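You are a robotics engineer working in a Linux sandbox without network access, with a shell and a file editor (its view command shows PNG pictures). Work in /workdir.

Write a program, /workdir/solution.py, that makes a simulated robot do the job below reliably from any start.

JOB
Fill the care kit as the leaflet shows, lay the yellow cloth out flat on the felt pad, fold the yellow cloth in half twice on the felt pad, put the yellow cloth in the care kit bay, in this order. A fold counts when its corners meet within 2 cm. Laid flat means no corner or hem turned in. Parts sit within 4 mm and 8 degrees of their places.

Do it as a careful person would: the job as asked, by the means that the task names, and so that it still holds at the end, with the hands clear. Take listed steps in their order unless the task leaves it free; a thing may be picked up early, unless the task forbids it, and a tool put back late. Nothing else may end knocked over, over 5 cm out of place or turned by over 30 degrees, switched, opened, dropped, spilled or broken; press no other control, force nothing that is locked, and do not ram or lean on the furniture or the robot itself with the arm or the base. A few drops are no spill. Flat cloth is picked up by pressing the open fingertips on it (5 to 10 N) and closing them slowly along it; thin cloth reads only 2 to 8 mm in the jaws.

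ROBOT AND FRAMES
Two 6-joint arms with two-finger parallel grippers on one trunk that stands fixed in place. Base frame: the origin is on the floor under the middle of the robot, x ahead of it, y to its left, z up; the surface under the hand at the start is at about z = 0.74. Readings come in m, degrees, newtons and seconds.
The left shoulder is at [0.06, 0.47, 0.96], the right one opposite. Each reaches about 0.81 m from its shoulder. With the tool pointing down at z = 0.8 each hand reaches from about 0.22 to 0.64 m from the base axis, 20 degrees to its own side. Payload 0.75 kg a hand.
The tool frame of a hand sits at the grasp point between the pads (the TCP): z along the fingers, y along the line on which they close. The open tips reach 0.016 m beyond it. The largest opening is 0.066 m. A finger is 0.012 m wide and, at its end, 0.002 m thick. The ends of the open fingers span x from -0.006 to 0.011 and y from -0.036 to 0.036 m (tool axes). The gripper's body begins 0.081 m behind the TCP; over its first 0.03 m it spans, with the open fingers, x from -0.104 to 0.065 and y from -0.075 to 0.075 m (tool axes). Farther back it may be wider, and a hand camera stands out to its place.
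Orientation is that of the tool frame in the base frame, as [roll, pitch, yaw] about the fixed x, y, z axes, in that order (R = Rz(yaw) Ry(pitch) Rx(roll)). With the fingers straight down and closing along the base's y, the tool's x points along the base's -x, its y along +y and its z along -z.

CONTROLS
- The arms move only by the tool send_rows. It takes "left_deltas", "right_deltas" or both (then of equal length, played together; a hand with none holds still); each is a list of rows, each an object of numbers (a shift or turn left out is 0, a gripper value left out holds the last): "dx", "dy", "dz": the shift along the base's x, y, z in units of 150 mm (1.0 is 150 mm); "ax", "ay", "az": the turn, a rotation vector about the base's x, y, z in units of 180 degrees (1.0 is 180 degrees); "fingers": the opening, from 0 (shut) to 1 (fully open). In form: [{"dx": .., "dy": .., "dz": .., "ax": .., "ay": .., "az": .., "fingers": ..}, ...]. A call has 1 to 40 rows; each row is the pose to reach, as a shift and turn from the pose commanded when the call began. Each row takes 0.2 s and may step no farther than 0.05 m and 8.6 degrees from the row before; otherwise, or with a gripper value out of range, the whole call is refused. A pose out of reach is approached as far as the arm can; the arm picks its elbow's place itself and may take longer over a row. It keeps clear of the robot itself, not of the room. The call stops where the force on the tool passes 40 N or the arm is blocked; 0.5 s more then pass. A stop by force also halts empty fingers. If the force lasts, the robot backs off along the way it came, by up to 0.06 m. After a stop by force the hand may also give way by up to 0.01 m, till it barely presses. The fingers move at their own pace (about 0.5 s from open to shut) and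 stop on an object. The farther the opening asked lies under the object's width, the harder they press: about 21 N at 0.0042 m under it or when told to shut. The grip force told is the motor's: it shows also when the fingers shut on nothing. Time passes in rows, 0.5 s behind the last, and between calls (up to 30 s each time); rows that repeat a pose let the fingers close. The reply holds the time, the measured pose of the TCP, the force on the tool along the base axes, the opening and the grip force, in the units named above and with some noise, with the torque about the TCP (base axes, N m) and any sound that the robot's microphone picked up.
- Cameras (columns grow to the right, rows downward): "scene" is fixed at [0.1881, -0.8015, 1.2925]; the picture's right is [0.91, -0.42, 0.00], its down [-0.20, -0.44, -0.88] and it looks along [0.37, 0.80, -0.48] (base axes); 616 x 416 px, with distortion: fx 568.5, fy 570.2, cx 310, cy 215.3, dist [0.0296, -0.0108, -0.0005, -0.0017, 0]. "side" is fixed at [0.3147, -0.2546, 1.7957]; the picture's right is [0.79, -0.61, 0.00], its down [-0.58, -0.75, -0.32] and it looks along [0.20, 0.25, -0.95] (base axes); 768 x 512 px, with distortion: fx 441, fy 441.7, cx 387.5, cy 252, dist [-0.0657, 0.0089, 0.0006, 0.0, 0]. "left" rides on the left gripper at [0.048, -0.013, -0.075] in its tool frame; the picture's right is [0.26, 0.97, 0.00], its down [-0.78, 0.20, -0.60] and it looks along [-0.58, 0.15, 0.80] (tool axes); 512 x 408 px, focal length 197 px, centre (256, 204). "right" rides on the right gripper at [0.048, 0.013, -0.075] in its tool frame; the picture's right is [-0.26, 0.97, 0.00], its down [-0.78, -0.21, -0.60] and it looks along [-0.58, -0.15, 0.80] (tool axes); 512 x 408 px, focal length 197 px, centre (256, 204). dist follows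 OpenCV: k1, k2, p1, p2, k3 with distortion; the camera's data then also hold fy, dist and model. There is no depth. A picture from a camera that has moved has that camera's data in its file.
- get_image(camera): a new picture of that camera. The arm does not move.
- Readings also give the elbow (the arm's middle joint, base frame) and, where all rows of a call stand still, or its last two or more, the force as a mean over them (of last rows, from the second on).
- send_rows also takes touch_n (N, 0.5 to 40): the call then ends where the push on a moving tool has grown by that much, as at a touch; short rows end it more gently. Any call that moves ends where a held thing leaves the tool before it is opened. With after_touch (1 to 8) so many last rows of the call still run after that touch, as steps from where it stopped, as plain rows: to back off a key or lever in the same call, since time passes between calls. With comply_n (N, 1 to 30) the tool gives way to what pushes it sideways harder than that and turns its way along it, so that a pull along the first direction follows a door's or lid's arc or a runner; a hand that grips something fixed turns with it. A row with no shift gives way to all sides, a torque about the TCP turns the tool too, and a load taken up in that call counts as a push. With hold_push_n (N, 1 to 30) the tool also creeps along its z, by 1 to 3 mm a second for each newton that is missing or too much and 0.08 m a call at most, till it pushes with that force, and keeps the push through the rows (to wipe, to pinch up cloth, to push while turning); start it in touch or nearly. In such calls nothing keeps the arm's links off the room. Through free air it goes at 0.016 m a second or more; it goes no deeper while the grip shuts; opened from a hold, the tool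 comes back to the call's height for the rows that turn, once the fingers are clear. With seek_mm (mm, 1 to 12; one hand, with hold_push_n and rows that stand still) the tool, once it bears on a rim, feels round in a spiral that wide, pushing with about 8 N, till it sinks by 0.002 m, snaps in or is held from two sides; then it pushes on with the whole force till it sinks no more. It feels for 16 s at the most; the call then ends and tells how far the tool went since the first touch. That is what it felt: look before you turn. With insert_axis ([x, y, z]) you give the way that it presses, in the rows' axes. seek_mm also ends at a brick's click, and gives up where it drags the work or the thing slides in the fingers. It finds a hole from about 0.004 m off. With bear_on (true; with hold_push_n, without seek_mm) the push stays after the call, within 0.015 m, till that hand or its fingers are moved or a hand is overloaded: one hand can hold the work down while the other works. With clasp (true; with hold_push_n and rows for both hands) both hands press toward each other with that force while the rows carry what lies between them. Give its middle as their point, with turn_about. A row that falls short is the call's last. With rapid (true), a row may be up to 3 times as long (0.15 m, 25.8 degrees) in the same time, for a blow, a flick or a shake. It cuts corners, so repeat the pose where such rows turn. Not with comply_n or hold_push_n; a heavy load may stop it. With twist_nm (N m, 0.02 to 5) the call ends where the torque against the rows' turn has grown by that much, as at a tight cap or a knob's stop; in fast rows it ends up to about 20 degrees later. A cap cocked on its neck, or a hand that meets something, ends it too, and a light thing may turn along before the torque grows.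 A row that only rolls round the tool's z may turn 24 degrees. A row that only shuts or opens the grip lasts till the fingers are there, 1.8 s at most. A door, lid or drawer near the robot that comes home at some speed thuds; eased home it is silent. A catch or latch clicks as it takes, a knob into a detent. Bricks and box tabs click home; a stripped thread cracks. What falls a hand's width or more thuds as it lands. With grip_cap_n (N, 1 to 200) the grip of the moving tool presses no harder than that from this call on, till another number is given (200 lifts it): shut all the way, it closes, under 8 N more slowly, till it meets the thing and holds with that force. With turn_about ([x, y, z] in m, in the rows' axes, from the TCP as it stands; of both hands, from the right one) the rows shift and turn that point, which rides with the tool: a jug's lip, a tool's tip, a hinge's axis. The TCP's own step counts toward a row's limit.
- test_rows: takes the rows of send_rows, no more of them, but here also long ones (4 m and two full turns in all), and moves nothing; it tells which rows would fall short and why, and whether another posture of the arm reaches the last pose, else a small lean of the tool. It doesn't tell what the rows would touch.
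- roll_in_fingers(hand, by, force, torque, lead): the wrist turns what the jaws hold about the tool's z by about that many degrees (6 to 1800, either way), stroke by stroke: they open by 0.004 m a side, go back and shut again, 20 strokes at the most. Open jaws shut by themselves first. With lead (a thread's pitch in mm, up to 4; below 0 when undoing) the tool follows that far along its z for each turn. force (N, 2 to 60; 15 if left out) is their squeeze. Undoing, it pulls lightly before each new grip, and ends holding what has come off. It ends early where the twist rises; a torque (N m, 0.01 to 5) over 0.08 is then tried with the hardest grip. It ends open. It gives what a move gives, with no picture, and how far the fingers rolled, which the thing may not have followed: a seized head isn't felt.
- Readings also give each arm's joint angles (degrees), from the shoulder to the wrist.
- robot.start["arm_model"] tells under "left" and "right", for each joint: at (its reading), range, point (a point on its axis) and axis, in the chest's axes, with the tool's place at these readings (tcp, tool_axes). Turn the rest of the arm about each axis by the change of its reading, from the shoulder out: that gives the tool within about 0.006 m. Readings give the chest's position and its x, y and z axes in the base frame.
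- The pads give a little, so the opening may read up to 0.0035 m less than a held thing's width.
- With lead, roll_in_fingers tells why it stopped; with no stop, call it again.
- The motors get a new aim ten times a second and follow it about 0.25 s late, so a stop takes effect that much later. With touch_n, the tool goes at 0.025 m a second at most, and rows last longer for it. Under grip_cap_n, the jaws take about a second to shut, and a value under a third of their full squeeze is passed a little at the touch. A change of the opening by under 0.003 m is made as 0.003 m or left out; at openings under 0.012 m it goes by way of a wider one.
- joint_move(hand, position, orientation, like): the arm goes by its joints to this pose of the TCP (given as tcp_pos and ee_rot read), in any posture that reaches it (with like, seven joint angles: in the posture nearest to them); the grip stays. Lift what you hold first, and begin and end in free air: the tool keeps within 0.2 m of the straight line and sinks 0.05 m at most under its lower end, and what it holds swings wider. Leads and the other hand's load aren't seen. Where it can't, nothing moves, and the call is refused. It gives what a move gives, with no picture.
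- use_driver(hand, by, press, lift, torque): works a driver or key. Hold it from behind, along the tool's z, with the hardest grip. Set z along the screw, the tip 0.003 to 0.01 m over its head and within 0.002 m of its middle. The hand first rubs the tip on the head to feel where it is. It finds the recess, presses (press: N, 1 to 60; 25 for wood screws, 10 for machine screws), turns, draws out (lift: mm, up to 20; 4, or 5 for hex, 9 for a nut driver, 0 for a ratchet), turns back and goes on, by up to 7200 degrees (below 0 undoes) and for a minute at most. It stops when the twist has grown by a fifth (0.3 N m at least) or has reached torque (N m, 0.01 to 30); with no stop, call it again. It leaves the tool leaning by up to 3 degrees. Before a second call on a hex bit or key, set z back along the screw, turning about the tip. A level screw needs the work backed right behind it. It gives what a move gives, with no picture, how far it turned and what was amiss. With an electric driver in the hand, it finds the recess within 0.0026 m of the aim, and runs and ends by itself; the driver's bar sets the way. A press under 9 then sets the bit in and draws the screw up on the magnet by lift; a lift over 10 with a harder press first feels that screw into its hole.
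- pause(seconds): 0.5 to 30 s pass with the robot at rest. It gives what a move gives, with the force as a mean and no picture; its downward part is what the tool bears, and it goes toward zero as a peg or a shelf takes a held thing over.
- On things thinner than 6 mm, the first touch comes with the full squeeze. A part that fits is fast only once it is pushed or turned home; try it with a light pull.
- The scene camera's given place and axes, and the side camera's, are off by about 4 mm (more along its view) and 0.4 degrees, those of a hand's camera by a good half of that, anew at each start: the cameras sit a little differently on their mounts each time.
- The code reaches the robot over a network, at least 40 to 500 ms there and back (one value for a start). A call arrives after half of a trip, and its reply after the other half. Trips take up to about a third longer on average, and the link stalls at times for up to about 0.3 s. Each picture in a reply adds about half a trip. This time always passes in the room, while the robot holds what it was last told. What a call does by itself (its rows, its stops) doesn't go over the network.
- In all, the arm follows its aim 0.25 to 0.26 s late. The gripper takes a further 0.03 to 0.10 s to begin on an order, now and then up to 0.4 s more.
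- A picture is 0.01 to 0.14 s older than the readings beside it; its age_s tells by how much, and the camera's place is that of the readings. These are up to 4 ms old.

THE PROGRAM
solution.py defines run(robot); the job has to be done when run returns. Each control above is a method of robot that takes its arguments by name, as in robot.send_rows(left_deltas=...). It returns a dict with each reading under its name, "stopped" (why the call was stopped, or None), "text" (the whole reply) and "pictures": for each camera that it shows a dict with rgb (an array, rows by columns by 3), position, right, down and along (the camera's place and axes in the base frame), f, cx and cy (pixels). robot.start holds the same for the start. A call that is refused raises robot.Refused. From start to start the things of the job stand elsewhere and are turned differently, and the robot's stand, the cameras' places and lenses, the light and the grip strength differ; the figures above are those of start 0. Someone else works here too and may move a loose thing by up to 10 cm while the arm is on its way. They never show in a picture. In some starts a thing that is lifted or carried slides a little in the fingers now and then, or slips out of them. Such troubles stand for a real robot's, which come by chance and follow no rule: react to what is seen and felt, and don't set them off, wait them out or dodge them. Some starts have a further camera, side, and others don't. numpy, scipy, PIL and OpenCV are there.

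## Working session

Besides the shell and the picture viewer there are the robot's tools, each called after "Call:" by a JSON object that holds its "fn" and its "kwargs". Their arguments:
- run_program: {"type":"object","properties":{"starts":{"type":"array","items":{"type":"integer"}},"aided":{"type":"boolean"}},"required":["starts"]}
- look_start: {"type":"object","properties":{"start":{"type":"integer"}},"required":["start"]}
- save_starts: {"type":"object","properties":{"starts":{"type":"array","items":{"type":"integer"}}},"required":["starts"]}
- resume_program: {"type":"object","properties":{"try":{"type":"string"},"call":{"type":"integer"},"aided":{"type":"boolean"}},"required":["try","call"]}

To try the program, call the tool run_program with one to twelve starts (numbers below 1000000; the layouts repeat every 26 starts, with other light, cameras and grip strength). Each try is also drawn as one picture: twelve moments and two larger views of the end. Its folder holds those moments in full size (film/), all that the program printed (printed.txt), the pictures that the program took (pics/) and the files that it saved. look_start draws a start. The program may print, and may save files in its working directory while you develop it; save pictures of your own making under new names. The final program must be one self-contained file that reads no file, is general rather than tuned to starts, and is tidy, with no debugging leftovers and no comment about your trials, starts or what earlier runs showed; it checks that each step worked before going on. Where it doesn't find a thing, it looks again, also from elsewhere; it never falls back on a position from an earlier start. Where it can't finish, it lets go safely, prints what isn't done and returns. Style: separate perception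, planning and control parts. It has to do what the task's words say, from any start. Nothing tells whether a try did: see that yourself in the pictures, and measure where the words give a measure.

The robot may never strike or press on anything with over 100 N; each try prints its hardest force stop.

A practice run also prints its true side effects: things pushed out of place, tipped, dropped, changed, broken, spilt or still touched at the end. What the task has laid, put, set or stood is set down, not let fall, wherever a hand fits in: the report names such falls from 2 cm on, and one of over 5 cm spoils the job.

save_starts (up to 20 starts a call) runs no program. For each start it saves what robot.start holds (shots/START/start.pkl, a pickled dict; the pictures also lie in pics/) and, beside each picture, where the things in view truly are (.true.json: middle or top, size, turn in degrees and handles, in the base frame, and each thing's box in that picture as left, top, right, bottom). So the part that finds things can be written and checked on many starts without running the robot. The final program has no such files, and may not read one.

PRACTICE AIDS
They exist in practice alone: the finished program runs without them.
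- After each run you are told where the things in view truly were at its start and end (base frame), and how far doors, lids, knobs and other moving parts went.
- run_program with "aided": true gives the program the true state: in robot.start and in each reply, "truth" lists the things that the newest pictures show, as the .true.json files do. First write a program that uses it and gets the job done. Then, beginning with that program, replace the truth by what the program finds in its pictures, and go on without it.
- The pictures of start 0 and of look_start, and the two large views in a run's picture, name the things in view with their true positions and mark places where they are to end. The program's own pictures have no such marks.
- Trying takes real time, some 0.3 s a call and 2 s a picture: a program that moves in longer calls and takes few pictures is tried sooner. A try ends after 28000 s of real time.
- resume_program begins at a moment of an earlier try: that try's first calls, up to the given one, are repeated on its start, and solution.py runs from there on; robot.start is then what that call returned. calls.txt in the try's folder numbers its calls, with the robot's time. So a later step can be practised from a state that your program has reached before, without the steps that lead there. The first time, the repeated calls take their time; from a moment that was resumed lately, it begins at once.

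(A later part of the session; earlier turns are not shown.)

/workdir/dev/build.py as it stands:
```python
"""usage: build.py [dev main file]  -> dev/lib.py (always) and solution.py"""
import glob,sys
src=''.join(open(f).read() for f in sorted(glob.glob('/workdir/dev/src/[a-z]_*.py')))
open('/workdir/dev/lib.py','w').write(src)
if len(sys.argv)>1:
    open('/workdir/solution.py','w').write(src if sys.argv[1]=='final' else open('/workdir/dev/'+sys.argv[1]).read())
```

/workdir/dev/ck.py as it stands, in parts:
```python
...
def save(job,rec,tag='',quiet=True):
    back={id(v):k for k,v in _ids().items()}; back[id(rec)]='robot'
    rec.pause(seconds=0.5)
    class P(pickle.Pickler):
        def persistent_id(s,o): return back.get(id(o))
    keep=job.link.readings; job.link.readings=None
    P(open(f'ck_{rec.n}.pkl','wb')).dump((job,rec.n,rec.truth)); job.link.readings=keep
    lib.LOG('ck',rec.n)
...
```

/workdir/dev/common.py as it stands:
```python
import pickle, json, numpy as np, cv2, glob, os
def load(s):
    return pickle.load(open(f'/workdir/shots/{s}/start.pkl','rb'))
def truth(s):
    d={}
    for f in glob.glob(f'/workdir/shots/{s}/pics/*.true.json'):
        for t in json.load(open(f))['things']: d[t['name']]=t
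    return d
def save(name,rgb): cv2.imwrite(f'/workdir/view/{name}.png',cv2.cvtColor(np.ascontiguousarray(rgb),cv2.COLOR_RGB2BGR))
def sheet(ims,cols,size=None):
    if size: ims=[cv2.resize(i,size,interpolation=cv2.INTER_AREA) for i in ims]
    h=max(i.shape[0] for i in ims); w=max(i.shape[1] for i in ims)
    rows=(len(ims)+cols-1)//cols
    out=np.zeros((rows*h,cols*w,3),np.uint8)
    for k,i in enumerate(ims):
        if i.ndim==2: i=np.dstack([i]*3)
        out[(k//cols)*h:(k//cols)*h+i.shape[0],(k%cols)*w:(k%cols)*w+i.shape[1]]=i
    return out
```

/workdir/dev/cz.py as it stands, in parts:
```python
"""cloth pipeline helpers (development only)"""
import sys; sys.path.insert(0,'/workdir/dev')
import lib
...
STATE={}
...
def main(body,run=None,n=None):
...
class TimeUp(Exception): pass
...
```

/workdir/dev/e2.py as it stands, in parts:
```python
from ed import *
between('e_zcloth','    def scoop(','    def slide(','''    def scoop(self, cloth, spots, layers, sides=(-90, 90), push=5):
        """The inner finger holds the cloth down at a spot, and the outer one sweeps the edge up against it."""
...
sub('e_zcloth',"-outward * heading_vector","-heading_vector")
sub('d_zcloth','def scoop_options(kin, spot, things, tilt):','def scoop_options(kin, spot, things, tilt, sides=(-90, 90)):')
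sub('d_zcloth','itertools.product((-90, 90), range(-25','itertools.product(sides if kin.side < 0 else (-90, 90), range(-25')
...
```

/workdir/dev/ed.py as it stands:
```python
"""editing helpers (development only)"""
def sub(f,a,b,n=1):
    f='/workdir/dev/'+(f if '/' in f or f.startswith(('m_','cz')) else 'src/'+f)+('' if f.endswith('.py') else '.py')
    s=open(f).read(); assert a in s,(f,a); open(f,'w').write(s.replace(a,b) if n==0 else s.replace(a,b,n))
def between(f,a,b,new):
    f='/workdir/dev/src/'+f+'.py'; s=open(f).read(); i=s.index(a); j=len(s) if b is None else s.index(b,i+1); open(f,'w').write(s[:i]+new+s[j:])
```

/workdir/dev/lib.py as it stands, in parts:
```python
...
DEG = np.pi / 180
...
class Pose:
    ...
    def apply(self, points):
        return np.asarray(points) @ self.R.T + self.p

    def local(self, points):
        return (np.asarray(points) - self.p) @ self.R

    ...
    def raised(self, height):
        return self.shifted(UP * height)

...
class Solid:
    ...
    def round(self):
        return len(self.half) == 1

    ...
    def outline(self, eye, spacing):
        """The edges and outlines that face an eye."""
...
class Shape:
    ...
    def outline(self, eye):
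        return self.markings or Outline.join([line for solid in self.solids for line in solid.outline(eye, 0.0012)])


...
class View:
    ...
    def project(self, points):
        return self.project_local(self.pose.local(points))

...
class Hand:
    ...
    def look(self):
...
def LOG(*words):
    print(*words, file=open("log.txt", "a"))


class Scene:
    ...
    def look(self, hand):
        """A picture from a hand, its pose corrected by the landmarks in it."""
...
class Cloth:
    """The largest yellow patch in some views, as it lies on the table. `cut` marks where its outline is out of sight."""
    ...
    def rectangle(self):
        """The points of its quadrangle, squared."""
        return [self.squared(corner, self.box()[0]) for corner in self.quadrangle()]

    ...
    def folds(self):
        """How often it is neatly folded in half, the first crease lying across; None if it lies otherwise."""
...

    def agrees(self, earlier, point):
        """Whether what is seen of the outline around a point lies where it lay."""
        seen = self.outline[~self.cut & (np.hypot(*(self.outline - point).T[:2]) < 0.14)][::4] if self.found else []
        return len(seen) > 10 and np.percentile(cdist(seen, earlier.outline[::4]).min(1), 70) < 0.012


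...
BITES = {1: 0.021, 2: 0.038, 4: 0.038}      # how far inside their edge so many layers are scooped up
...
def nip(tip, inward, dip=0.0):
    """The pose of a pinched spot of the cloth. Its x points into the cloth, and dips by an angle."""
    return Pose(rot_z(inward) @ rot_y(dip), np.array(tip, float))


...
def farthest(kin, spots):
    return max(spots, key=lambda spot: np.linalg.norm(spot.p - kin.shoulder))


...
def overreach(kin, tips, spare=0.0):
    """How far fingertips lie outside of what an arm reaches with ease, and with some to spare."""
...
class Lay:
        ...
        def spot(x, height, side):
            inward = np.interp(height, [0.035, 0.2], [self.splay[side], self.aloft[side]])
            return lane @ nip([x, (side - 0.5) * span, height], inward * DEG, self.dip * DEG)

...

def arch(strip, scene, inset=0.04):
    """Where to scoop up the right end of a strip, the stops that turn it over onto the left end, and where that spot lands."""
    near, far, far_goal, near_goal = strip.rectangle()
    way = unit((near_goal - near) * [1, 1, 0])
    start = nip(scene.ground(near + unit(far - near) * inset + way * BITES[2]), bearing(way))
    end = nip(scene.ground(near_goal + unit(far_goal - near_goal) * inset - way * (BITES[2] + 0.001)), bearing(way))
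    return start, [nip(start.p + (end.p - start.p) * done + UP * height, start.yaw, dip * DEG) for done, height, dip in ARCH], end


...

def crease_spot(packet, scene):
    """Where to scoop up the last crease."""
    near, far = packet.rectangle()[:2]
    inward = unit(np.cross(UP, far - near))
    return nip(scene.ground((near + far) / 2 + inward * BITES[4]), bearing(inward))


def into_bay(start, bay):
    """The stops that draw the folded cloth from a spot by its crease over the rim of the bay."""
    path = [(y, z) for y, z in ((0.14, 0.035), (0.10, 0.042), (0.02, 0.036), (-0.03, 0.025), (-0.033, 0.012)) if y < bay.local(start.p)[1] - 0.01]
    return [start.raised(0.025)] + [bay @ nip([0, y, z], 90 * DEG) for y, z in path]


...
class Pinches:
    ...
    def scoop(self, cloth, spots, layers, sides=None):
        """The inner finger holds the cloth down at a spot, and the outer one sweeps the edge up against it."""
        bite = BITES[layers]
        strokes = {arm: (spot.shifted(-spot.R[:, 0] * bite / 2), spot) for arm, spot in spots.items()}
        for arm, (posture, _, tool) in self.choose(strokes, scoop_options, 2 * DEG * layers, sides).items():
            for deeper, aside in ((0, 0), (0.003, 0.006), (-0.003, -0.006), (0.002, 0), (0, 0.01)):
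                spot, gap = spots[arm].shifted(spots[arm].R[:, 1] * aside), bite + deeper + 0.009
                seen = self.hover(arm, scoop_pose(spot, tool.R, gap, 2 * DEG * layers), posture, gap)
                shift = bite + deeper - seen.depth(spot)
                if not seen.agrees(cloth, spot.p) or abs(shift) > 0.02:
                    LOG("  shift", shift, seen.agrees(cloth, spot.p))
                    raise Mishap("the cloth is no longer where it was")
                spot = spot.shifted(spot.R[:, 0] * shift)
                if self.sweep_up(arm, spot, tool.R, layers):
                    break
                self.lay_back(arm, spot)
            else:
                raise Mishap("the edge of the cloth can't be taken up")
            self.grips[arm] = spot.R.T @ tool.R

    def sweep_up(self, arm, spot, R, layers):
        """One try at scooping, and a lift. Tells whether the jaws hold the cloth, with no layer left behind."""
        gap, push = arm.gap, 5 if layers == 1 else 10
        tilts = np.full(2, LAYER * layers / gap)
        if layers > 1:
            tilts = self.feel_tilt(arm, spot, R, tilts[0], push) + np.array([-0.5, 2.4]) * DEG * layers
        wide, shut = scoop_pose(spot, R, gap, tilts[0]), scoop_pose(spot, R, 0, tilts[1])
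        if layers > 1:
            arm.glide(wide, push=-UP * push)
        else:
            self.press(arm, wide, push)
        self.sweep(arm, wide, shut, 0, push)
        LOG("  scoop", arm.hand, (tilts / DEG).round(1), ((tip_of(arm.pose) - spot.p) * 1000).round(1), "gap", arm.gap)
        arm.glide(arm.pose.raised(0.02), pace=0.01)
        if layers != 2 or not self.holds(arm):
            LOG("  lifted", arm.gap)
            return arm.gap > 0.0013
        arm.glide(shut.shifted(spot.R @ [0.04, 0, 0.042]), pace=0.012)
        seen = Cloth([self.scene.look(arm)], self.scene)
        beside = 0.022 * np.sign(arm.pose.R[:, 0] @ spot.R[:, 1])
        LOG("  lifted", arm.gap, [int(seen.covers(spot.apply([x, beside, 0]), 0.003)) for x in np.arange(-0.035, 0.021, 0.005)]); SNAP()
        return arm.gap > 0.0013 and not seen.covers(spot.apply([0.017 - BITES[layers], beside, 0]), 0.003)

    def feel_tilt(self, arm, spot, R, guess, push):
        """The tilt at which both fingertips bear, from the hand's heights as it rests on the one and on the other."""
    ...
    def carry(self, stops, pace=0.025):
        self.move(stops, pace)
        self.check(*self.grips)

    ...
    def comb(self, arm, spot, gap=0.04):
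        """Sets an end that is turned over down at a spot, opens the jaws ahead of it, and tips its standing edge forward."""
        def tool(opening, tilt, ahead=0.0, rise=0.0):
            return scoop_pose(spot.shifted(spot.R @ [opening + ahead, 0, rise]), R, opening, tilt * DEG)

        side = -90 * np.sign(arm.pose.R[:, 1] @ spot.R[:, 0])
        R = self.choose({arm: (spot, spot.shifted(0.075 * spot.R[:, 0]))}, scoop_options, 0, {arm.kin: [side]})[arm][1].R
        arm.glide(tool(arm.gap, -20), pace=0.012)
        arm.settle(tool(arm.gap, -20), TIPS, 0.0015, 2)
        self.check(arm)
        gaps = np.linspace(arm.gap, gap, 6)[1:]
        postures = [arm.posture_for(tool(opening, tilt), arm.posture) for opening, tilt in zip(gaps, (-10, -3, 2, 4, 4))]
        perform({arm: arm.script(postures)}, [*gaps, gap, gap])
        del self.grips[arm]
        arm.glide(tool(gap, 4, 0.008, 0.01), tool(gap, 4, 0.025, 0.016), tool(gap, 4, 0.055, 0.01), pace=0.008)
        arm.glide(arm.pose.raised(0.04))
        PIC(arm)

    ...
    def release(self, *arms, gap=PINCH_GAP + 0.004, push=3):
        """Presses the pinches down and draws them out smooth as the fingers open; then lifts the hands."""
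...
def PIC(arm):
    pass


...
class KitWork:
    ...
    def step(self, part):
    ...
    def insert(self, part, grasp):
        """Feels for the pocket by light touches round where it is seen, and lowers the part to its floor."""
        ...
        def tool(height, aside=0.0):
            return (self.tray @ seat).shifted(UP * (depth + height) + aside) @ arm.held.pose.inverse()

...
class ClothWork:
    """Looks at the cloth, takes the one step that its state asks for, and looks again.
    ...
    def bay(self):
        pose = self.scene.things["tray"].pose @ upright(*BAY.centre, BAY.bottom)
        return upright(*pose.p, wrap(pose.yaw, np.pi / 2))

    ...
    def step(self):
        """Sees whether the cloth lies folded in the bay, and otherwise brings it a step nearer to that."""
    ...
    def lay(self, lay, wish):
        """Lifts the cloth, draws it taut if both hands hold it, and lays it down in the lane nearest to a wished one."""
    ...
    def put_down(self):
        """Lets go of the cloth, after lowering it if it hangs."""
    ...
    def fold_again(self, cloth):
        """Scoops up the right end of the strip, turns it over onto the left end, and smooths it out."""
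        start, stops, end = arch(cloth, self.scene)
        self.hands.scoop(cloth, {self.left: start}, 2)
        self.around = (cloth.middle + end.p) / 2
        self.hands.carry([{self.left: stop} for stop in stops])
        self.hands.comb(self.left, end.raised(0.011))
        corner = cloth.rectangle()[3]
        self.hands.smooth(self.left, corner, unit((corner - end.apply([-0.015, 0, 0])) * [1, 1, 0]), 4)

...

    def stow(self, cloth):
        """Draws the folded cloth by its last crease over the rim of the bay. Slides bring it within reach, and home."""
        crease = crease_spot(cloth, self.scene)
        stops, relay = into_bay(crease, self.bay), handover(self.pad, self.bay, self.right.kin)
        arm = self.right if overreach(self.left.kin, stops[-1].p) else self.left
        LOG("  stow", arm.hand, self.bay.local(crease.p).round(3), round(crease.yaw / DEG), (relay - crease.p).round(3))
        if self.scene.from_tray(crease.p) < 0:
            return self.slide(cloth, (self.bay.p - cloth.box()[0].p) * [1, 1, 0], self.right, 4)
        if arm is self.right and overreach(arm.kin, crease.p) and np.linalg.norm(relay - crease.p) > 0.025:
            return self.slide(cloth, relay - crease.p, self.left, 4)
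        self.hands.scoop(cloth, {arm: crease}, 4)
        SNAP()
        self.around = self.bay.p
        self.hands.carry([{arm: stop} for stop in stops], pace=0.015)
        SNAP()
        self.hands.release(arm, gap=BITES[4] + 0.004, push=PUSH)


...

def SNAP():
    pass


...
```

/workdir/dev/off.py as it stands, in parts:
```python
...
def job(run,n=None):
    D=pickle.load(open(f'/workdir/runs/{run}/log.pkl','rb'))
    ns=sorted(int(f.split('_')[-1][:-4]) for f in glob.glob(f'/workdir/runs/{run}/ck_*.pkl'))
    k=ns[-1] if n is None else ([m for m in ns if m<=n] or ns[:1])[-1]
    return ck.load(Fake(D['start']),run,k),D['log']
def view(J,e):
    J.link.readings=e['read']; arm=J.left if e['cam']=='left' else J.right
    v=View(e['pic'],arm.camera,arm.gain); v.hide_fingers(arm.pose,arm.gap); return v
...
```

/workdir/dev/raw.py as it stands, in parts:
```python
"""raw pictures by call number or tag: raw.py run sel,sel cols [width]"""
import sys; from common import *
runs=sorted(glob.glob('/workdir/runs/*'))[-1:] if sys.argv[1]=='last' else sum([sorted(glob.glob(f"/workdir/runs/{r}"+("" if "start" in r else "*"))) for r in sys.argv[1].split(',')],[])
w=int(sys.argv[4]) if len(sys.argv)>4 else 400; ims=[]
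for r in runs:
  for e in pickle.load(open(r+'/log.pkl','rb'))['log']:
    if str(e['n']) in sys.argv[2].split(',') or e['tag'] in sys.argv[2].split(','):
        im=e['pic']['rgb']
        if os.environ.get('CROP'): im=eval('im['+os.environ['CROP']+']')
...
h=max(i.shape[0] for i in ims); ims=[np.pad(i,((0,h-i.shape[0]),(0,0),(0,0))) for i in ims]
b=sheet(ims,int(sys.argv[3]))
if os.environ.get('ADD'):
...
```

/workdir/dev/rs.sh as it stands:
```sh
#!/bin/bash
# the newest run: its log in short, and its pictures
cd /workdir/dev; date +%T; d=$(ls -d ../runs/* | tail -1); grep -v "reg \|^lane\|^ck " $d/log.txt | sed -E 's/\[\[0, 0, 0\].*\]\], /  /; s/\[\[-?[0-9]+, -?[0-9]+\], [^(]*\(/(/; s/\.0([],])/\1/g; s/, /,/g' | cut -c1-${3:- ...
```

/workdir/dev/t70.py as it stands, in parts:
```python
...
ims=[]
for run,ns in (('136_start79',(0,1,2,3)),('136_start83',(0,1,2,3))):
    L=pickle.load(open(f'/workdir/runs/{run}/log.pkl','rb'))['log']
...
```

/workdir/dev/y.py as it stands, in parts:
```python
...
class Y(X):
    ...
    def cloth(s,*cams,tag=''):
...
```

```bash
cd /workdir/dev; cat > e.py <<'E'
from ed import *
sub('d_zcloth','''"""Where to scoop up the right end of a strip, the stops that turn it over onto the left end, and where that spot lands."""
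    near, far, far_goal, near_goal = strip.rectangle()''','''"""Where to scoop up the left end of a strip, the stops that turn it over onto the right end, and where that spot lands."""
    near_goal, far_goal, far, near = strip.rectangle()''')
sub('d_zcloth','''def crease_spot(packet, scene):
    """Where to scoop up the last crease."""''','''def open_side(packet, scene):
    """Where to scoop up all four layers."""''')
between('d_zcloth','def into_bay(',None,'''def into_bay(start, bay):
    """The stops that draw the folded cloth from a spot by its open side over the rim of the bay."""
    path = [(0.14, 0.04, 0), (0.10, 0.046, 0), (0.02, 0.04, 0), (-0.03, 0.028, -10), (-0.033, 0.01, -25)]
    return [start.raised(0.028)] + [bay @ nip([0, y, z], 90 * DEG, dip * DEG) for y, z, dip in path if y < bay.local(start.p)[1] - 0.01]
''')
between('g_cloth','    def stow(self','def SNAP','''    def stow(self, cloth):
        """Draws the folded cloth over the rim of the bay by its open side, so that no layer can slip."""
        start = open_side(cloth, self.scene)
        stops = into_bay(start, self.bay)
        arm = self.right if overreach(self.left.kin, stops[-1].p) > overreach(self.right.kin, start.p) else self.left
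        LOG("  stow", arm.hand, self.bay.local(start.p).round(3), round(start.yaw / DEG))
        self.hands.scoop(cloth, {arm: start}, 4)
        SNAP(); PIC(arm)
        self.around = self.bay.p
        self.hands.carry([{arm: stop} for stop in stops], pace=0.015)
        SNAP(); PIC(arm)
        self.hands.release(arm, gap=BITES[4] + 0.004, push=0)


''')
sub('g_cloth','''"""Scoops up the right end of the strip, turns it over onto the left end, and smooths it out."""''','''"""Scoops up the left end of the strip, turns it over onto the right end, and smooths it out."""''')
sub('g_cloth','corner = cloth.rectangle()[3]','corner = cloth.rectangle()[0]')
sub('e_zcloth','''tool(gap, 4, 0.008, 0.01), tool(gap, 4, 0.025, 0.016), tool(gap, 4, 0.055, 0.01), pace=0.008)''','''tool(gap, 6, 0.008, 0.011), tool(gap, 12, 0.025, 0.021), tool(gap, 14, 0.048, 0.018), pace=0.008)''')
E
PYTHONPATH=. python e.py; grep -n "def scoop_pose" -A6 src/d_zcloth.py | tail -4; cat > m_r.py <<'E'
import sys; sys.path.insert(0,'/workdir/dev')
from cz import *
STATE['real']=900
def body(J,W,r):
    W.effort=0
    for i in range(2):
        try: W.step()
        except Mishap as m: LOG('MISHAP',m); W.put_down()
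        if W.stowed or W.stage is None: break
    ck.save(J,r); W.look(W.around,.3).folds()
    r.get_image(camera='scene')
run=main(body,'136_start83',198)
E
python build.py m_r.py; python names.py lib.py
```

```text
87-    turn = rot_exp(unit(np.cross(closing, UP)) * (tilt - np.arcsin(closing[2])))
88-    return Pose(turn @ R, spot.p + turn @ closing * [-1, -1, 1] * gap / 2 - turn @ R @ TIPS)
89-
90-
unused: ['__matmul__']
unknown attrs: ['Refused', 'get_image', 'start']
```

```bash
cd /workdir/dev; cat > e.py <<'E'
from ed import *
sub('e_zcloth','''tool(gap, 6, 0.008, 0.011), tool(gap, 12, 0.025, 0.021), tool(gap, 14, 0.048, 0.018), pace=0.008)''','''tool(gap, 6, 0.008, 0.01), tool(gap, 12, 0.025, 0.016), tool(gap, 14, 0.048, 0.012), pace=0.008)''')
E
PYTHONPATH=. python e.py; python build.py m_r.py
```

```text
(no output)
```

Call:
{"fn": "resume_program", "kwargs": {"try": "136_start83", "call": 197, "aided": true}}

```text
start 83: the program ran to its end; ended at 452 s after 49 calls; force stops 0; side effects: none; picture: runs/139_start83/film.png
truly, at the start (base frame, m): care kit tray middle [0.518, -0.095, 0.753], turned -93.0 degrees; small oil bottle middle [0.682, -0.248, 0.783], turned -70.0 degrees; beeswax tin middle [0.628, -0.343, 0.752], turned -80.0 degrees; round wax dauber middle [0.541, -0.276, 0.776], turned -91.0 degrees; cork rubbing block middle [0.523, -0.351, 0.756], turned -86.0 degrees; cream filler stick middle [0.42, -0.332, 0.774], turned -96.0 degrees; orange filler stick middle [0.466, -0.286, 0.774], turned -96.0 degrees; red filler stick middle [0.461, -0.336, 0.774], turned -96.0 degrees; black filler stick middle [0.425, -0.282, 0.774], turned -96.0 degrees; yellow cloth middle [0.54, 0.24, 0.763], its own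 corners [[0.505, 0.229, 0.744], [0.56, 0.159, 0.744], [0.48, 0.21, 0.769], [0.612, 0.332, 0.748]], 20% lying open; felt pad top [0.555, 0.215, 0.743], turned -90.0 degrees; care kit bay top [0.464, -0.092, 0.746], turned -93.0 degrees
truly, at the end (base frame, m): care kit tray middle [0.518, -0.095, 0.753], turned -93.0 degrees; small oil bottle middle [0.682, -0.248, 0.783], turned -70.0 degrees; beeswax tin middle [0.628, -0.343, 0.752], turned -80.0 degrees; round wax dauber middle [0.541, -0.276, 0.776], turned -91.0 degrees; cork rubbing block middle [0.523, -0.351, 0.756], turned -86.0 degrees; cream filler stick middle [0.42, -0.332, 0.774], turned -96.0 degrees; orange filler stick middle [0.466, -0.286, 0.774], turned -96.0 degrees; red filler stick middle [0.461, -0.336, 0.774], turned -96.0 degrees; black filler stick middle [0.425, -0.282, 0.774], turned -96.0 degrees; yellow cloth middle [0.485, 0.115, 0.749], its own corners [[0.424, 0.049, 0.744], [0.424, 0.051, 0.758], [0.434, 0.034, 0.748], [0.42, 0.054, 0.745]], 26% lying open; felt pad top [0.555, 0.215, 0.743], turned -90.0 degrees; care kit bay top [0.464, -0.092, 0.746], turned -93.0 degrees; wax stick block middle [0.443, -0.309, 0.749], turned -96.0 degrees; leaflet middle [0.844, 0.111, 0.873], turned -91.0 degrees
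real 132 sim 452.2 calls 247 pics 12
```

```bash
cd /workdir/dev; ./rs.sh 4 400 230; ADD=1 PYTHONPATH=.:$PYTHONPATH python raw.py last snap 4 400
```

```text
12:44:50
shape 0.502 [141. 286.] [137,288,141,276] 0.97 [0.4,0.6,0.6,0.3] (0.51,  [8,10,263,266,272,275])
[206] t=385 fold_again
  choose 0.0 [[23,34,102,5,42,23]]
  felt 2.1 2.0
  scoop left [1.1 6.9] [3.  2.3 0.9] gap 0.0071
  lifted 0.0039 [0,0,0,0,0,0,0,0,0,1,1,1]
  snap [[448,243,784],[379,-470,982]] [[424,49,744],[419,269,787],[415,255,803],[429,58,746]] 0.0039 0.0161
  choose 0.5 [[52,63,43,-13,67,60]]
  pic [462,16,810] [[424,49,744],[426,61,774],[431,40,752],[420,54,745]] 0.0398
  choose 0.0 [[49,56,56,-0,68,16]]
  pic [442,72,748] [[424,49,744],[426,52,747],[435,34,746],[420,53,744]] 0.0619
shape 0.266 [145. 151.] [120,146,146,150] 0.95 [1.4,0.4,0.8,0.4] (0.26,  [6,14,14,18,22,25])
[238] t=438 stow
  stow right [ 0.019  0.171 -0.003] 91
  choose 6.5 [[59,67,47,-43,39,78]]
  shift 0.004575104817851519 False
MISHAP the cloth is no longer where it was
[241] t=443 put_down
shape 0.266 [145. 151.] [121,145,146,151] 0.95 [1.3,0.4,0.7,0.4] (0.26,  [6,14,14,18,22,25])
3
```

View /workdir/view/a.png

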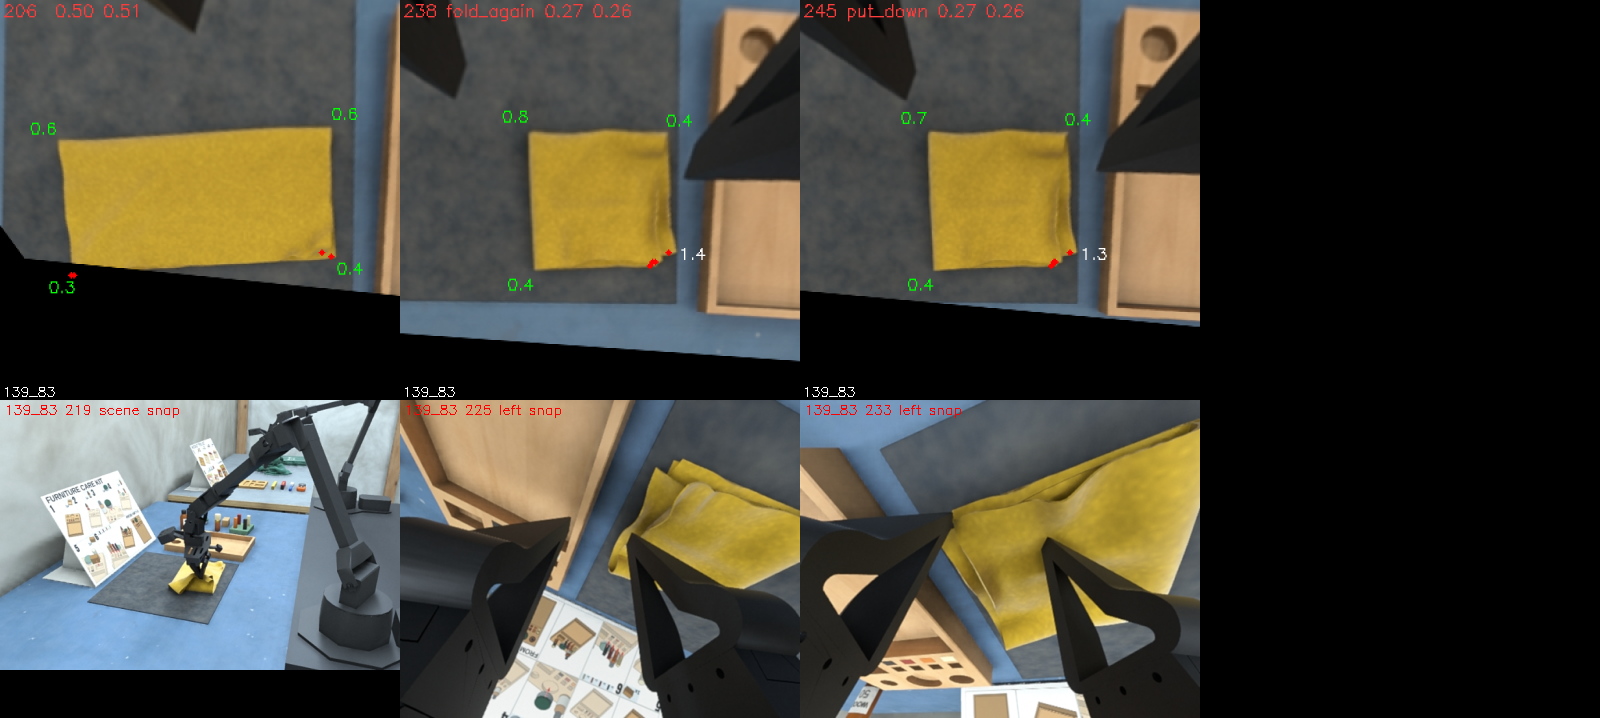

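```bash
cd /workdir/dev; cat off.py; cat > t61.py <<'E'
from off import *
J,L=job('139_start83'); S=J.scene
es=[e for e in L if 236<=e['n']<=242]; print([(e['n'],e['cam']) for e in es])
vs=[view(J,e) for e in es]; cs=[Cloth([v],S) for v in vs]
ims=[]
for v,c in zip(vs,cs):
    im=np.clip(v.rgb,0,255).astype(np.uint8).copy()
    for cc,col in ((cs[0],(255,0,0)),(c,(0,255,0))):
        for p,cut in zip(v.project(cc.outline[::3]+[0,0,.005]),cc.cut[::3]): cv2.circle(im,tuple(np.round(p).astype(int).tolist()),0,(255,0,255) if cut else col,-1)
    ims.append(cv2.resize(im,None,fx=1.5,fy=1.5))
    seen=c.outline[~c.cut][::4]; print(np.percentile(cdist(seen,cs[0].outline[::4]).min(1),[30,50,70,90]).round(4))
from common import save,sheet
save('a',sheet(ims,2))
E
PYTHONPATH=.:$PYTHONPATH python t61.py
```

```text
"""offline views of a logged run (development only)"""
import sys; sys.path.insert(0,'/workdir/dev')
import pickle,glob,numpy as np,lib,ck
from lib import *
class Fake:
    Refused=Exception
    def __init__(s,start): s.start=start; s.truth={}; s.n=0
def job(run,n=None):
    D=pickle.load(open(f'/workdir/runs/{run}/log.pkl','rb'))
    ns=sorted(int(f.split('_')[-1][:-4]) for f in glob.glob(f'/workdir/runs/{run}/ck_*.pkl'))
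    k=ns[-1] if n is None else ([m for m in ns if m<=n] or ns[:1])[-1]
    return ck.load(Fake(D['start']),run,k),D['log']
def view(J,e):
    J.link.readings=e['read']; arm=J.left if e['cam']=='left' else J.right
    v=View(e['pic'],arm.camera,arm.gain); v.hide_fingers(arm.pose,arm.gap); return v
def K(e): return np.array(e['truth']['yellow cloth']['own_corners'])
[(238, 'left'), (241, 'right')]
[0. 0. 0. 0.]
[0.0083 0.013  0.0181 0.0256]
```

View /workdir/view/a.png

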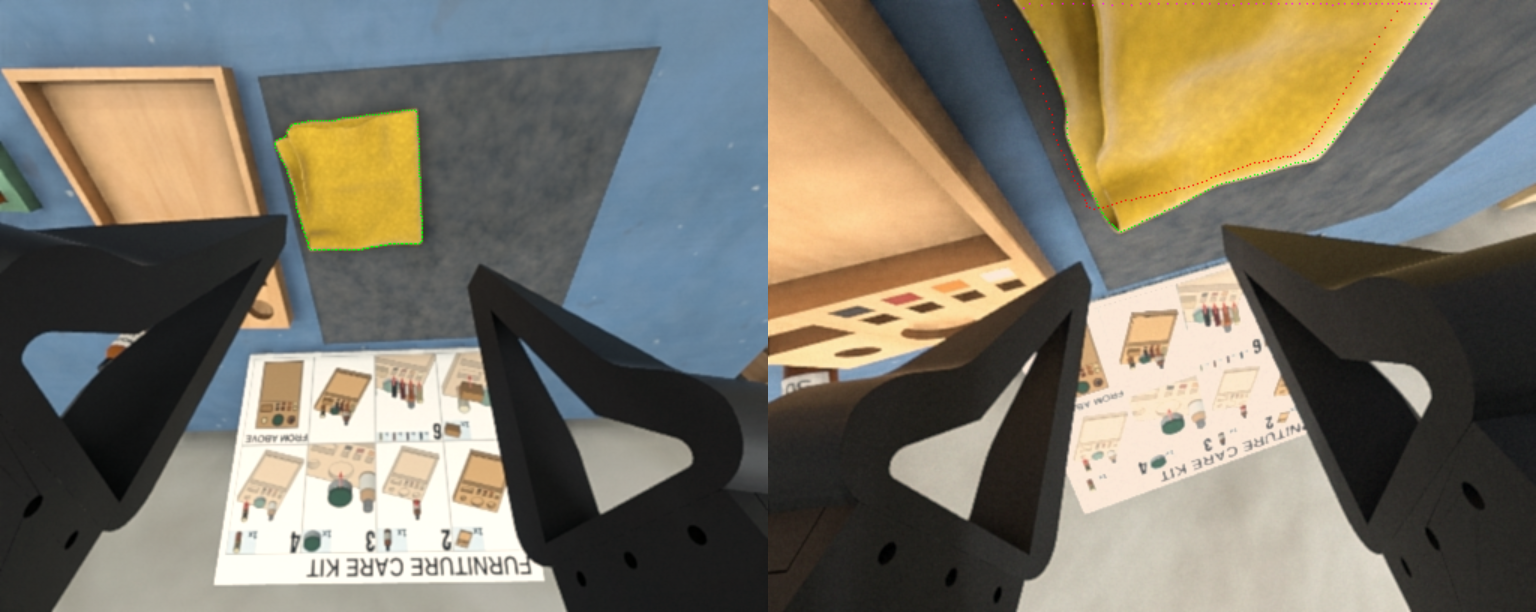

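```bash
cd /workdir/dev; cat > e.py <<'E'
from ed import *
sub('c_sight','''    def agrees(self, earlier, point):
        """Whether what is seen of the outline around a point lies where it lay."""''','''    def agrees(self, earlier, point, layers=1):
        """Whether what is seen of the outline around a point lies where it lay. A thick pile looks larger from close by."""''')
sub('c_sight','.min(1), 70) < 0.012','.min(1), 70) < 0.008 + 0.005 * layers')
sub('e_zcloth','''if not seen.agrees(cloth, spot.p) or abs(shift) > 0.02:
                    LOG("  shift", shift, seen.agrees(cloth, spot.p))''','''if not seen.agrees(cloth, spot.p, layers) or abs(shift) > 0.02:
                    LOG("  shift", shift, seen.agrees(cloth, spot.p, layers))''')
sub('d_zcloth','def arch(strip, scene, inset=0.04)','def arch(strip, scene, inset=0.055)')
sub('d_zcloth','way * (BITES[2] + 0.001)','way * (BITES[2] + 0.004)')
E
PYTHONPATH=. python e.py; python build.py m_r.py
```

```text
(no output)
```

Call:
{"fn": "resume_program", "kwargs": {"try": "136_start83", "call": 197, "aided": true}}

```text
start 83: the program ran to its end; ended at 645 s after 148 calls; force stops 0; side effects: none; picture: runs/140_start83/film.png
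truly, at the start (base frame, m): care kit tray middle [0.518, -0.095, 0.753], turned -93.0 degrees; small oil bottle middle [0.682, -0.248, 0.783], turned -70.0 degrees; beeswax tin middle [0.628, -0.343, 0.752], turned -80.0 degrees; round wax dauber middle [0.541, -0.276, 0.776], turned -91.0 degrees; cork rubbing block middle [0.523, -0.351, 0.756], turned -86.0 degrees; cream filler stick middle [0.42, -0.332, 0.774], turned -96.0 degrees; orange filler stick middle [0.466, -0.286, 0.774], turned -96.0 degrees; red filler stick middle [0.461, -0.336, 0.774], turned -96.0 degrees; black filler stick middle [0.425, -0.282, 0.774], turned -96.0 degrees; yellow cloth middle [0.54, 0.24, 0.763], its own corners [[0.505, 0.229, 0.744], [0.56, 0.159, 0.744], [0.48, 0.21, 0.769], [0.612, 0.332, 0.748]], 20% lying open; felt pad top [0.555, 0.215, 0.743], turned -90.0 degrees; care kit bay top [0.464, -0.092, 0.746], turned -93.0 degrees
truly, at the end (base frame, m): care kit tray middle [0.518, -0.095, 0.753], turned -93.0 degrees; small oil bottle middle [0.682, -0.248, 0.783], turned -70.0 degrees; beeswax tin middle [0.628, -0.343, 0.752], turned -80.0 degrees; round wax dauber middle [0.541, -0.276, 0.776], turned -91.0 degrees; cork rubbing block middle [0.523, -0.351, 0.756], turned -86.0 degrees; cream filler stick middle [0.42, -0.332, 0.774], turned -96.0 degrees; orange filler stick middle [0.466, -0.286, 0.774], turned -96.0 degrees; red filler stick middle [0.461, -0.336, 0.774], turned -96.0 degrees; black filler stick middle [0.425, -0.282, 0.774], turned -96.0 degrees; yellow cloth middle [0.444, 0.142, 0.751], its own corners [[0.572, 0.081, 0.747], [0.478, 0.308, 0.77], [0.262, 0.171, 0.743], [0.439, -0.004, 0.747]], 78% lying open; felt pad top [0.555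, 0.215, 0.743], turned -90.0 degrees; care kit bay top [0.464, -0.092, 0.746], turned -93.0 degrees; wax stick block middle [0.443, -0.309, 0.749], turned -96.0 degrees
real 604 sim 645.1 calls 346 pics 24
```

```bash
cd /workdir/dev; ./rs.sh 4 400 230; ADD=1 PYTHONPATH=.:$PYTHONPATH python raw.py last snap 4 400
```

```text
12:56:47
shape 0.502 [141. 287.] [137,288,141,276] 0.97 [0.5,0.6,0.6,0.4] (0.51,  [8,10,263,266,272,275])
[206] t=385 fold_again
  choose 0.0 [[22,36,99,5,44,22]]
  felt 1.8 2.0
  scoop left [0.8 6.6] [2.3 3.5 1. ] gap 0.0085
  lifted 0.0083 [0,1,1,1,1,1,1,1,1,1,1,1]
  snap [[464,244,785],[379,-470,982]] [[424,49,744],[411,324,744],[410,257,805],[429,58,746]] 0.0083 0.0161
  felt 1.3 1.8
  scoop left [0.3 6.1] [4.2 4.4 1. ] gap 0.0078
  lifted 0.0067 [0,0,0,0,1,1,1,1,1,1,1,1]
  snap [[471,241,786],[379,-471,983]] [[424,51,744],[435,285,781],[414,254,810],[429,60,747]] 0.0067 0.0161
  choose 0.7 [[52,62,44,-16,64,62]]
  pic [478,21,811] [[424,51,744],[384,221,744],[429,60,763],[428,60,746]] 0.0398
  choose 0.0 [[49,57,55,-0,68,8]]
  pic [447,72,747] [[424,51,744],[384,221,744],[430,59,752],[420,56,744]] 0.0623
shape 0.33 [167. 215.] [137,144,159,209] 0.72 [1,0.7,1.8,1.3] (0.33,  [6,13,13,169,169,175])
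  choose 0.0 [[43,50,70,-0,60,45]]
  pinch left None [-1,30,-10] [1,-1,3] gap 0.0028
[261] t=481 take_lowest
  tip [ 0.04 -0.01 -0.  ] 0.6 0.1
  choose 0.8 [[63,53,68,5,40,-13]]
  pinch right 0.7 [-1,-35,-20] [2,-0,3] gap 0.003
[275] t=513 take_apex
  span 0.307
  choose 1.5 [[39,35,102,-20,37,-108]]
  pinch left 0.7 [14,-10,-19] [4,2,4] gap 0.0023
[297] t=560 take_neighbour
  span 0.191
  spread 0.75 True
  choose 15.7 [[73,67,43,-26,47,-130]]
  pinch right 0.4 [5,-9,-2] [6,-6,50] gap 0.0
  pinch right 0.5 [5,-8,-2] [2,-13,49] gap 0.0
  pinch right 0.4 [5,-8,-2] [1,-11,49] gap 0.0
MISHAP the cloth is not in the fingers
[332] t=623 put_down
shape 0.802 [275. 285.] [163,261,274,272] 0.8 [2.8,1.7,2.3,0.5] (0.78,  [158,247,249,257,315,323])
6
```

View /workdir/view/a.png

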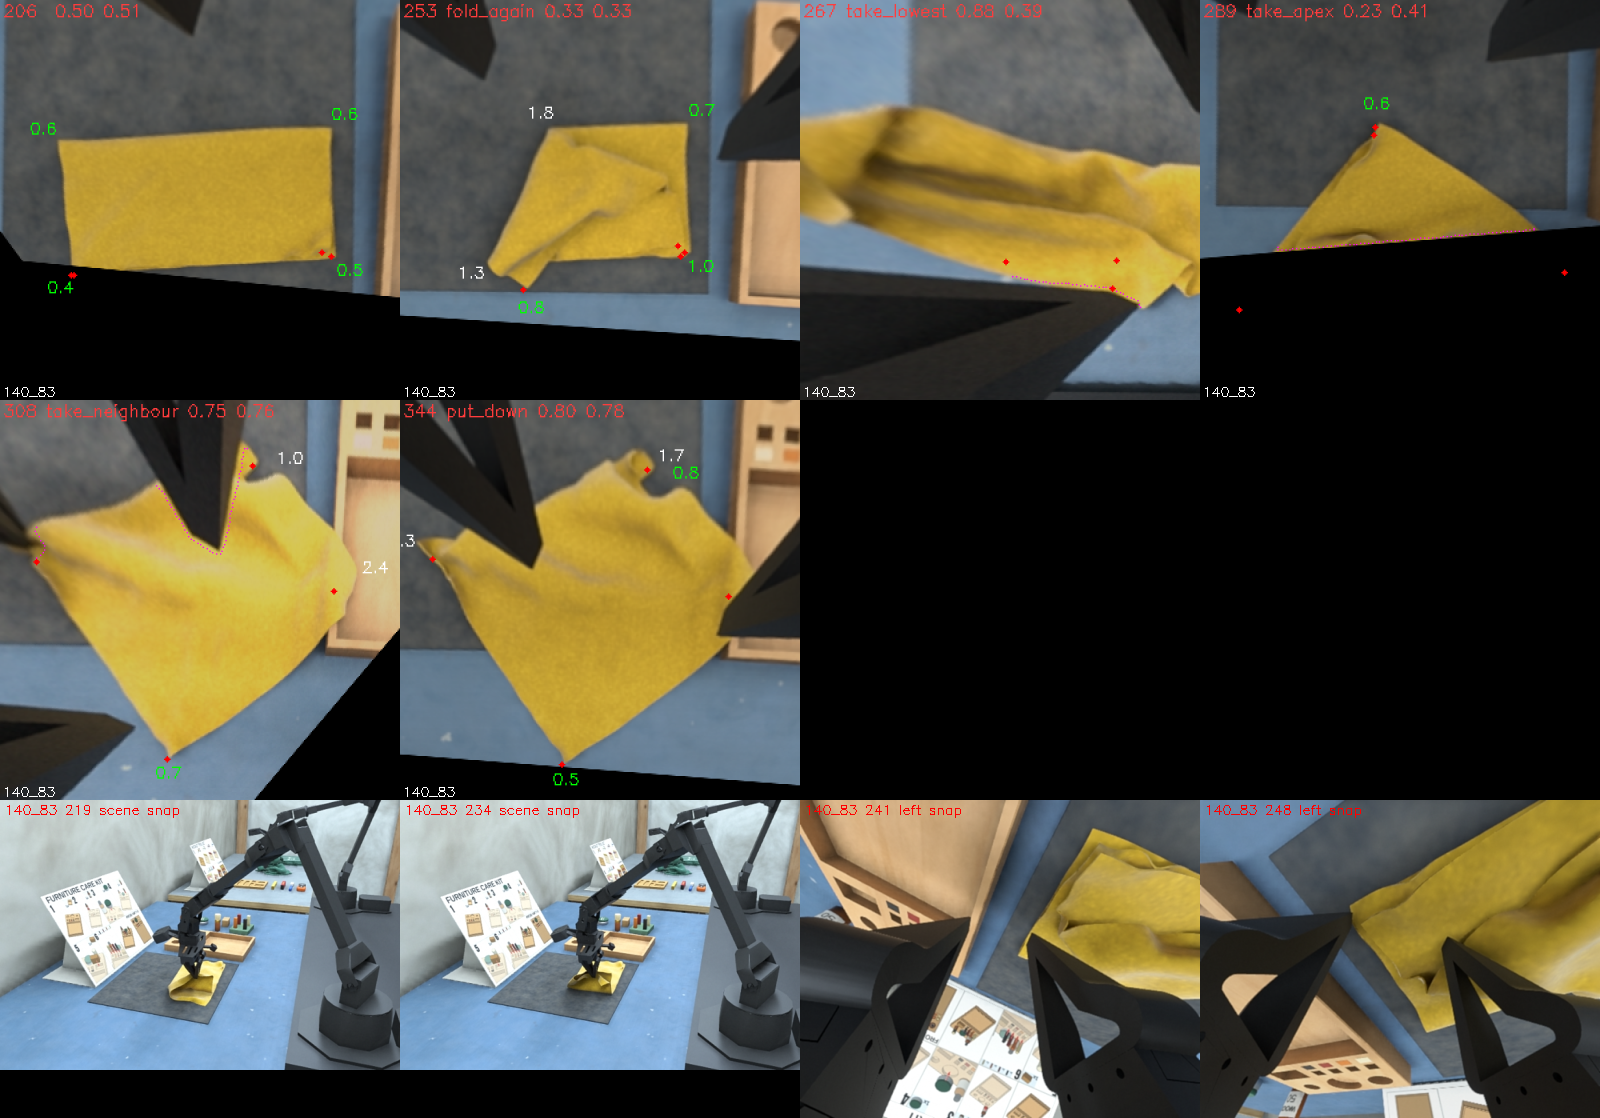

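```bash
cd /workdir/dev; python - <<'E'
import pickle,numpy as np
D=pickle.load(open('/workdir/runs/140_start83/log.pkl','rb'))
print(D.keys())
for e in D['log']:
    if 308<=e['n']<=330:
        r=e['read']; print(e['n'],e['cam'],r['right_joint angles'],r['right_tcp_pos'],r['left_tcp_pos'],r['right_contact_force'])
E
cat rec.py | head -50; cat > t62.py <<'E'
from off import *
from common import *
D=pickle.load(open('/workdir/runs/140_start83/log.pkl','rb'))
E
ls ../runs/140_start83/film
```

```text
dict_keys(['start', 'log'])
308 right [64.0, 50.6, 0.0, 35.0, 2.6, 83.6, -3.2] [0.3179, 0.0786, 0.9311] [0.4638, 0.2872, 0.7845] [7.1, 16.7, 2.2]
311 right [75.4, 59.0, 0.0, 45.2, -22.4, 50.8, -133.1] [0.2851, 0.1595, 0.8205] [0.4641, 0.2869, 0.785] [1.3, 3.5, -1.0]
319 right [75.6, 58.0, 0.0, 47.3, -22.8, 50.0, -132.8] [0.2819, 0.1565, 0.8194] [0.4644, 0.2865, 0.7853] [0.2, -0.2, -2.3]
327 right [75.6, 58.0, 0.0, 47.3, -22.7, 50.3, -132.6] [0.2817, 0.1558, 0.8197] [0.4646, 0.2862, 0.7853] [0.0, -0.8, -1.6]
"""recording wrapper round the robot (development only)"""
import pickle,time,numpy as np
MODEL=pickle.load(open('/workdir/shots/0/start.pkl','rb'))['arm_model']
class Rec:
    def __init__(s,robot):
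        s._r=robot; s.Refused=robot.Refused; s.start=robot.start; s.log=[]; s.n=0; s.truth={}; s.last={k:v for k,v in robot.start.items() if k!='pictures'}; s.t0=time.time(); s.tag=''
        s._t(robot.start)
    def _t(s,r):
        for t in r.get('truth') or []: s.truth[t['name']]=t
    def __getattr__(s,name):
        f=getattr(s._r,name)
        def g(**kw):
            s.n+=1; r=f(**kw); s._t(r)
            if name=='get_image':
                c=kw['camera']; s.log.append(dict(cam=c,pic=r['pictures'][c],read=s.last,truth=dict(s.truth),tag=s.tag,n=s.n))
            else: s.last={k:v for k,v in r.items() if k not in('pictures','truth')}
            return r
        return g
    def done(s,**extra):
        pickle.dump(dict(start=s.start,log=s.log,**extra),open('log.pkl','wb')); print('real',round(time.time()-s.t0),'sim',s.last['clock'],'calls',s.n,'pics',len(s.log))
00_374s.png
01_394s.png
02_406s.png
03_430s.png
04_456s.png
05_480s.png
06_505s.png
07_532s.png
08_565s.png
09_630s.png
10_644s.png
11_645s.png
```

```bash
cd /workdir/dev; cat > e.py <<'E'
from ed import *
sub('d_zcloth','def arch(strip, scene, inset=0.055)','def arch(strip, scene, inset=0.046)')
sub('d_zcloth','return max(spots, key=lambda spot: np.linalg.norm(spot.p - kin.shoulder))','return max(spots, key=lambda spot: overreach(kin, spot.p, spare=1))')
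sub('e_zcloth','''for deeper, aside in ((0, 0), (0.003, 0.006), (-0.003, -0.006), (0.002, 0), (0, 0.01)):''','''for deeper, aside, steeper in ((0, 0, 0.8), (0.003, 0.006, 1.8), (-0.003, -0.006, 2.8), (0.002, 0, -0.5), (0, 0.01, 1.3)):''')
sub('e_zcloth','if self.sweep_up(arm, spot, tool.R, layers):','if self.sweep_up(arm, spot, tool.R, layers, steeper * DEG):')
sub('e_zcloth','def sweep_up(self, arm, spot, R, layers):','def sweep_up(self, arm, spot, R, layers, steeper):')
sub('e_zcloth','tilts = self.feel_tilt(arm, spot, R, tilts[0], push) + np.array([-0.5, 2.4]) * DEG * layers','tilts = self.feel_tilt(arm, spot, R, tilts[0], push) + steeper + np.array([-0.5, 2.4]) * DEG * layers')
sub('e_zcloth','spot.apply([0.017 - BITES[layers], beside, 0])','spot.apply([-0.008, beside, 0])')
E
PYTHONPATH=. python e.py; cat > m_r.py <<'E'
import sys; sys.path.insert(0,'/workdir/dev')
from cz import *
STATE['real']=300
def stop(*a): raise TimeUp()
ClothWork.open_up=stop
def body(J,W,r):
    W.effort=0
    for i in range(2):
        try: W.step()
        except Mishap as m: LOG('MISHAP',m); W.put_down()
        if W.stowed or W.stage is None: break
    ck.save(J,r); W.look(W.around,.3).folds()
    r.get_image(camera='scene')
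run=main(body,'136_start83',198)
E
python build.py m_r.py
```

```text
(no output)
```

Call:
{"fn": "resume_program", "kwargs": {"try": "136_start83", "call": 197, "aided": true}}

```text
start 83: the program ran to its end; ended at 477 s after 64 calls; force stops 0; side effects: none; picture: runs/141_start83/film.png
truly, at the start (base frame, m): care kit tray middle [0.518, -0.095, 0.753], turned -93.0 degrees; small oil bottle middle [0.682, -0.248, 0.783], turned -70.0 degrees; beeswax tin middle [0.628, -0.343, 0.752], turned -80.0 degrees; round wax dauber middle [0.541, -0.276, 0.776], turned -91.0 degrees; cork rubbing block middle [0.523, -0.351, 0.756], turned -86.0 degrees; cream filler stick middle [0.42, -0.332, 0.774], turned -96.0 degrees; orange filler stick middle [0.466, -0.286, 0.774], turned -96.0 degrees; red filler stick middle [0.461, -0.336, 0.774], turned -96.0 degrees; black filler stick middle [0.425, -0.282, 0.774], turned -96.0 degrees; yellow cloth middle [0.54, 0.24, 0.763], its own corners [[0.505, 0.229, 0.744], [0.56, 0.159, 0.744], [0.48, 0.21, 0.769], [0.612, 0.332, 0.748]], 20% lying open; felt pad top [0.555, 0.215, 0.743], turned -90.0 degrees; care kit bay top [0.464, -0.092, 0.746], turned -93.0 degrees
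truly, at the end (base frame, m): care kit tray middle [0.518, -0.095, 0.753], turned -93.0 degrees; small oil bottle middle [0.682, -0.248, 0.783], turned -70.0 degrees; beeswax tin middle [0.628, -0.343, 0.752], turned -80.0 degrees; round wax dauber middle [0.541, -0.276, 0.776], turned -91.0 degrees; cork rubbing block middle [0.523, -0.351, 0.756], turned -86.0 degrees; cream filler stick middle [0.42, -0.332, 0.774], turned -96.0 degrees; orange filler stick middle [0.466, -0.286, 0.774], turned -96.0 degrees; red filler stick middle [0.461, -0.336, 0.774], turned -96.0 degrees; black filler stick middle [0.425, -0.282, 0.774], turned -96.0 degrees; yellow cloth middle [0.45, -0.086, 0.752], its own corners [[0.393, -0.154, 0.747], [0.396, -0.156, 0.76], [0.401, -0.162, 0.754], [0.388, -0.152, 0.747]], 26% lying open; felt pad top [0.555, 0.215, 0.743], turned -90.0 degrees; care kit bay top [0.464, -0.092, 0.746], turned -93.0 degrees; wax stick block middle [0.443, -0.309, 0.749], turned -96.0 degrees
real 217 sim 476.5 calls 262 pics 16
```

```bash
cd /workdir/dev; ./rs.sh 4 400 230; ADD=1 PYTHONPATH=.:$PYTHONPATH python raw.py last snap 4 400
```

```text
13:02:38
shape 0.502 [141. 287.] [137,288,141,276] 0.97 [0.4,0.6,0.6,0.4] (0.51,  [8,10,263,266,272,275])
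[206] t=385 fold_again
  choose 0.0 [[21,34,103,5,42,20]]
  felt 1.8 2.0
  scoop left [1.6 7.4] [4.1 4.3 1.1] gap 0.0071
  lifted 0.0041 [0,0,0,0,0,0,0,0,0,0,1,1]
  snap [[455,243,785],[380,-470,982]] [[425,52,744],[418,267,787],[412,254,802],[427,63,746]] 0.0041 0.0161
  choose 0.6 [[52,62,45,-15,65,61]]
  pic [468,18,812] [[425,52,744],[426,70,773],[435,53,759],[423,61,746]] 0.04
  choose 0.0 [[49,57,55,-0,68,14]]
  pic [444,73,748] [[425,52,744],[426,63,759],[434,50,752],[419,61,745]] 0.0626
shape 0.255 [147. 143.] [139,141,141,130] 0.95 [1,0.4,0.7,0.4] (0.26,  [11,12,15,17,19,20])
[238] t=437 stow
  stow right [ 0.019  0.188 -0.003] 94
  choose 12.6 [[57,67,45,-29,33,56]]
  felt 2.7 3.9
  scoop right [ 1.5 13.1] [ 9.1 -4.6  6.8] gap 0.0069
  lifted 0.0048
  snap [[443,142,1003],[500,86,770]] [[436,54,762],[432,68,782],[445,54,774],[432,57,759]] 0.066 0.0048
  pic [500,86,770] [[436,54,762],[432,68,782],[445,54,774],[432,57,759]] 0.0048
  snap [[443,142,1004],[462,-131,757]] [[395,-154,750],[396,-143,781],[405,-158,769],[393,-152,750]] 0.066 0.0053
  pic [462,-131,757] [[395,-154,750],[396,-143,781],[405,-158,770],[393,-152,750]] 0.0053
shape 0.26 [149. 144.] [132,141,148,144] 0.95 [1.1,0.4,0.8,0.3] (0.26,  [5,10,13,13,16,18])
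3
```

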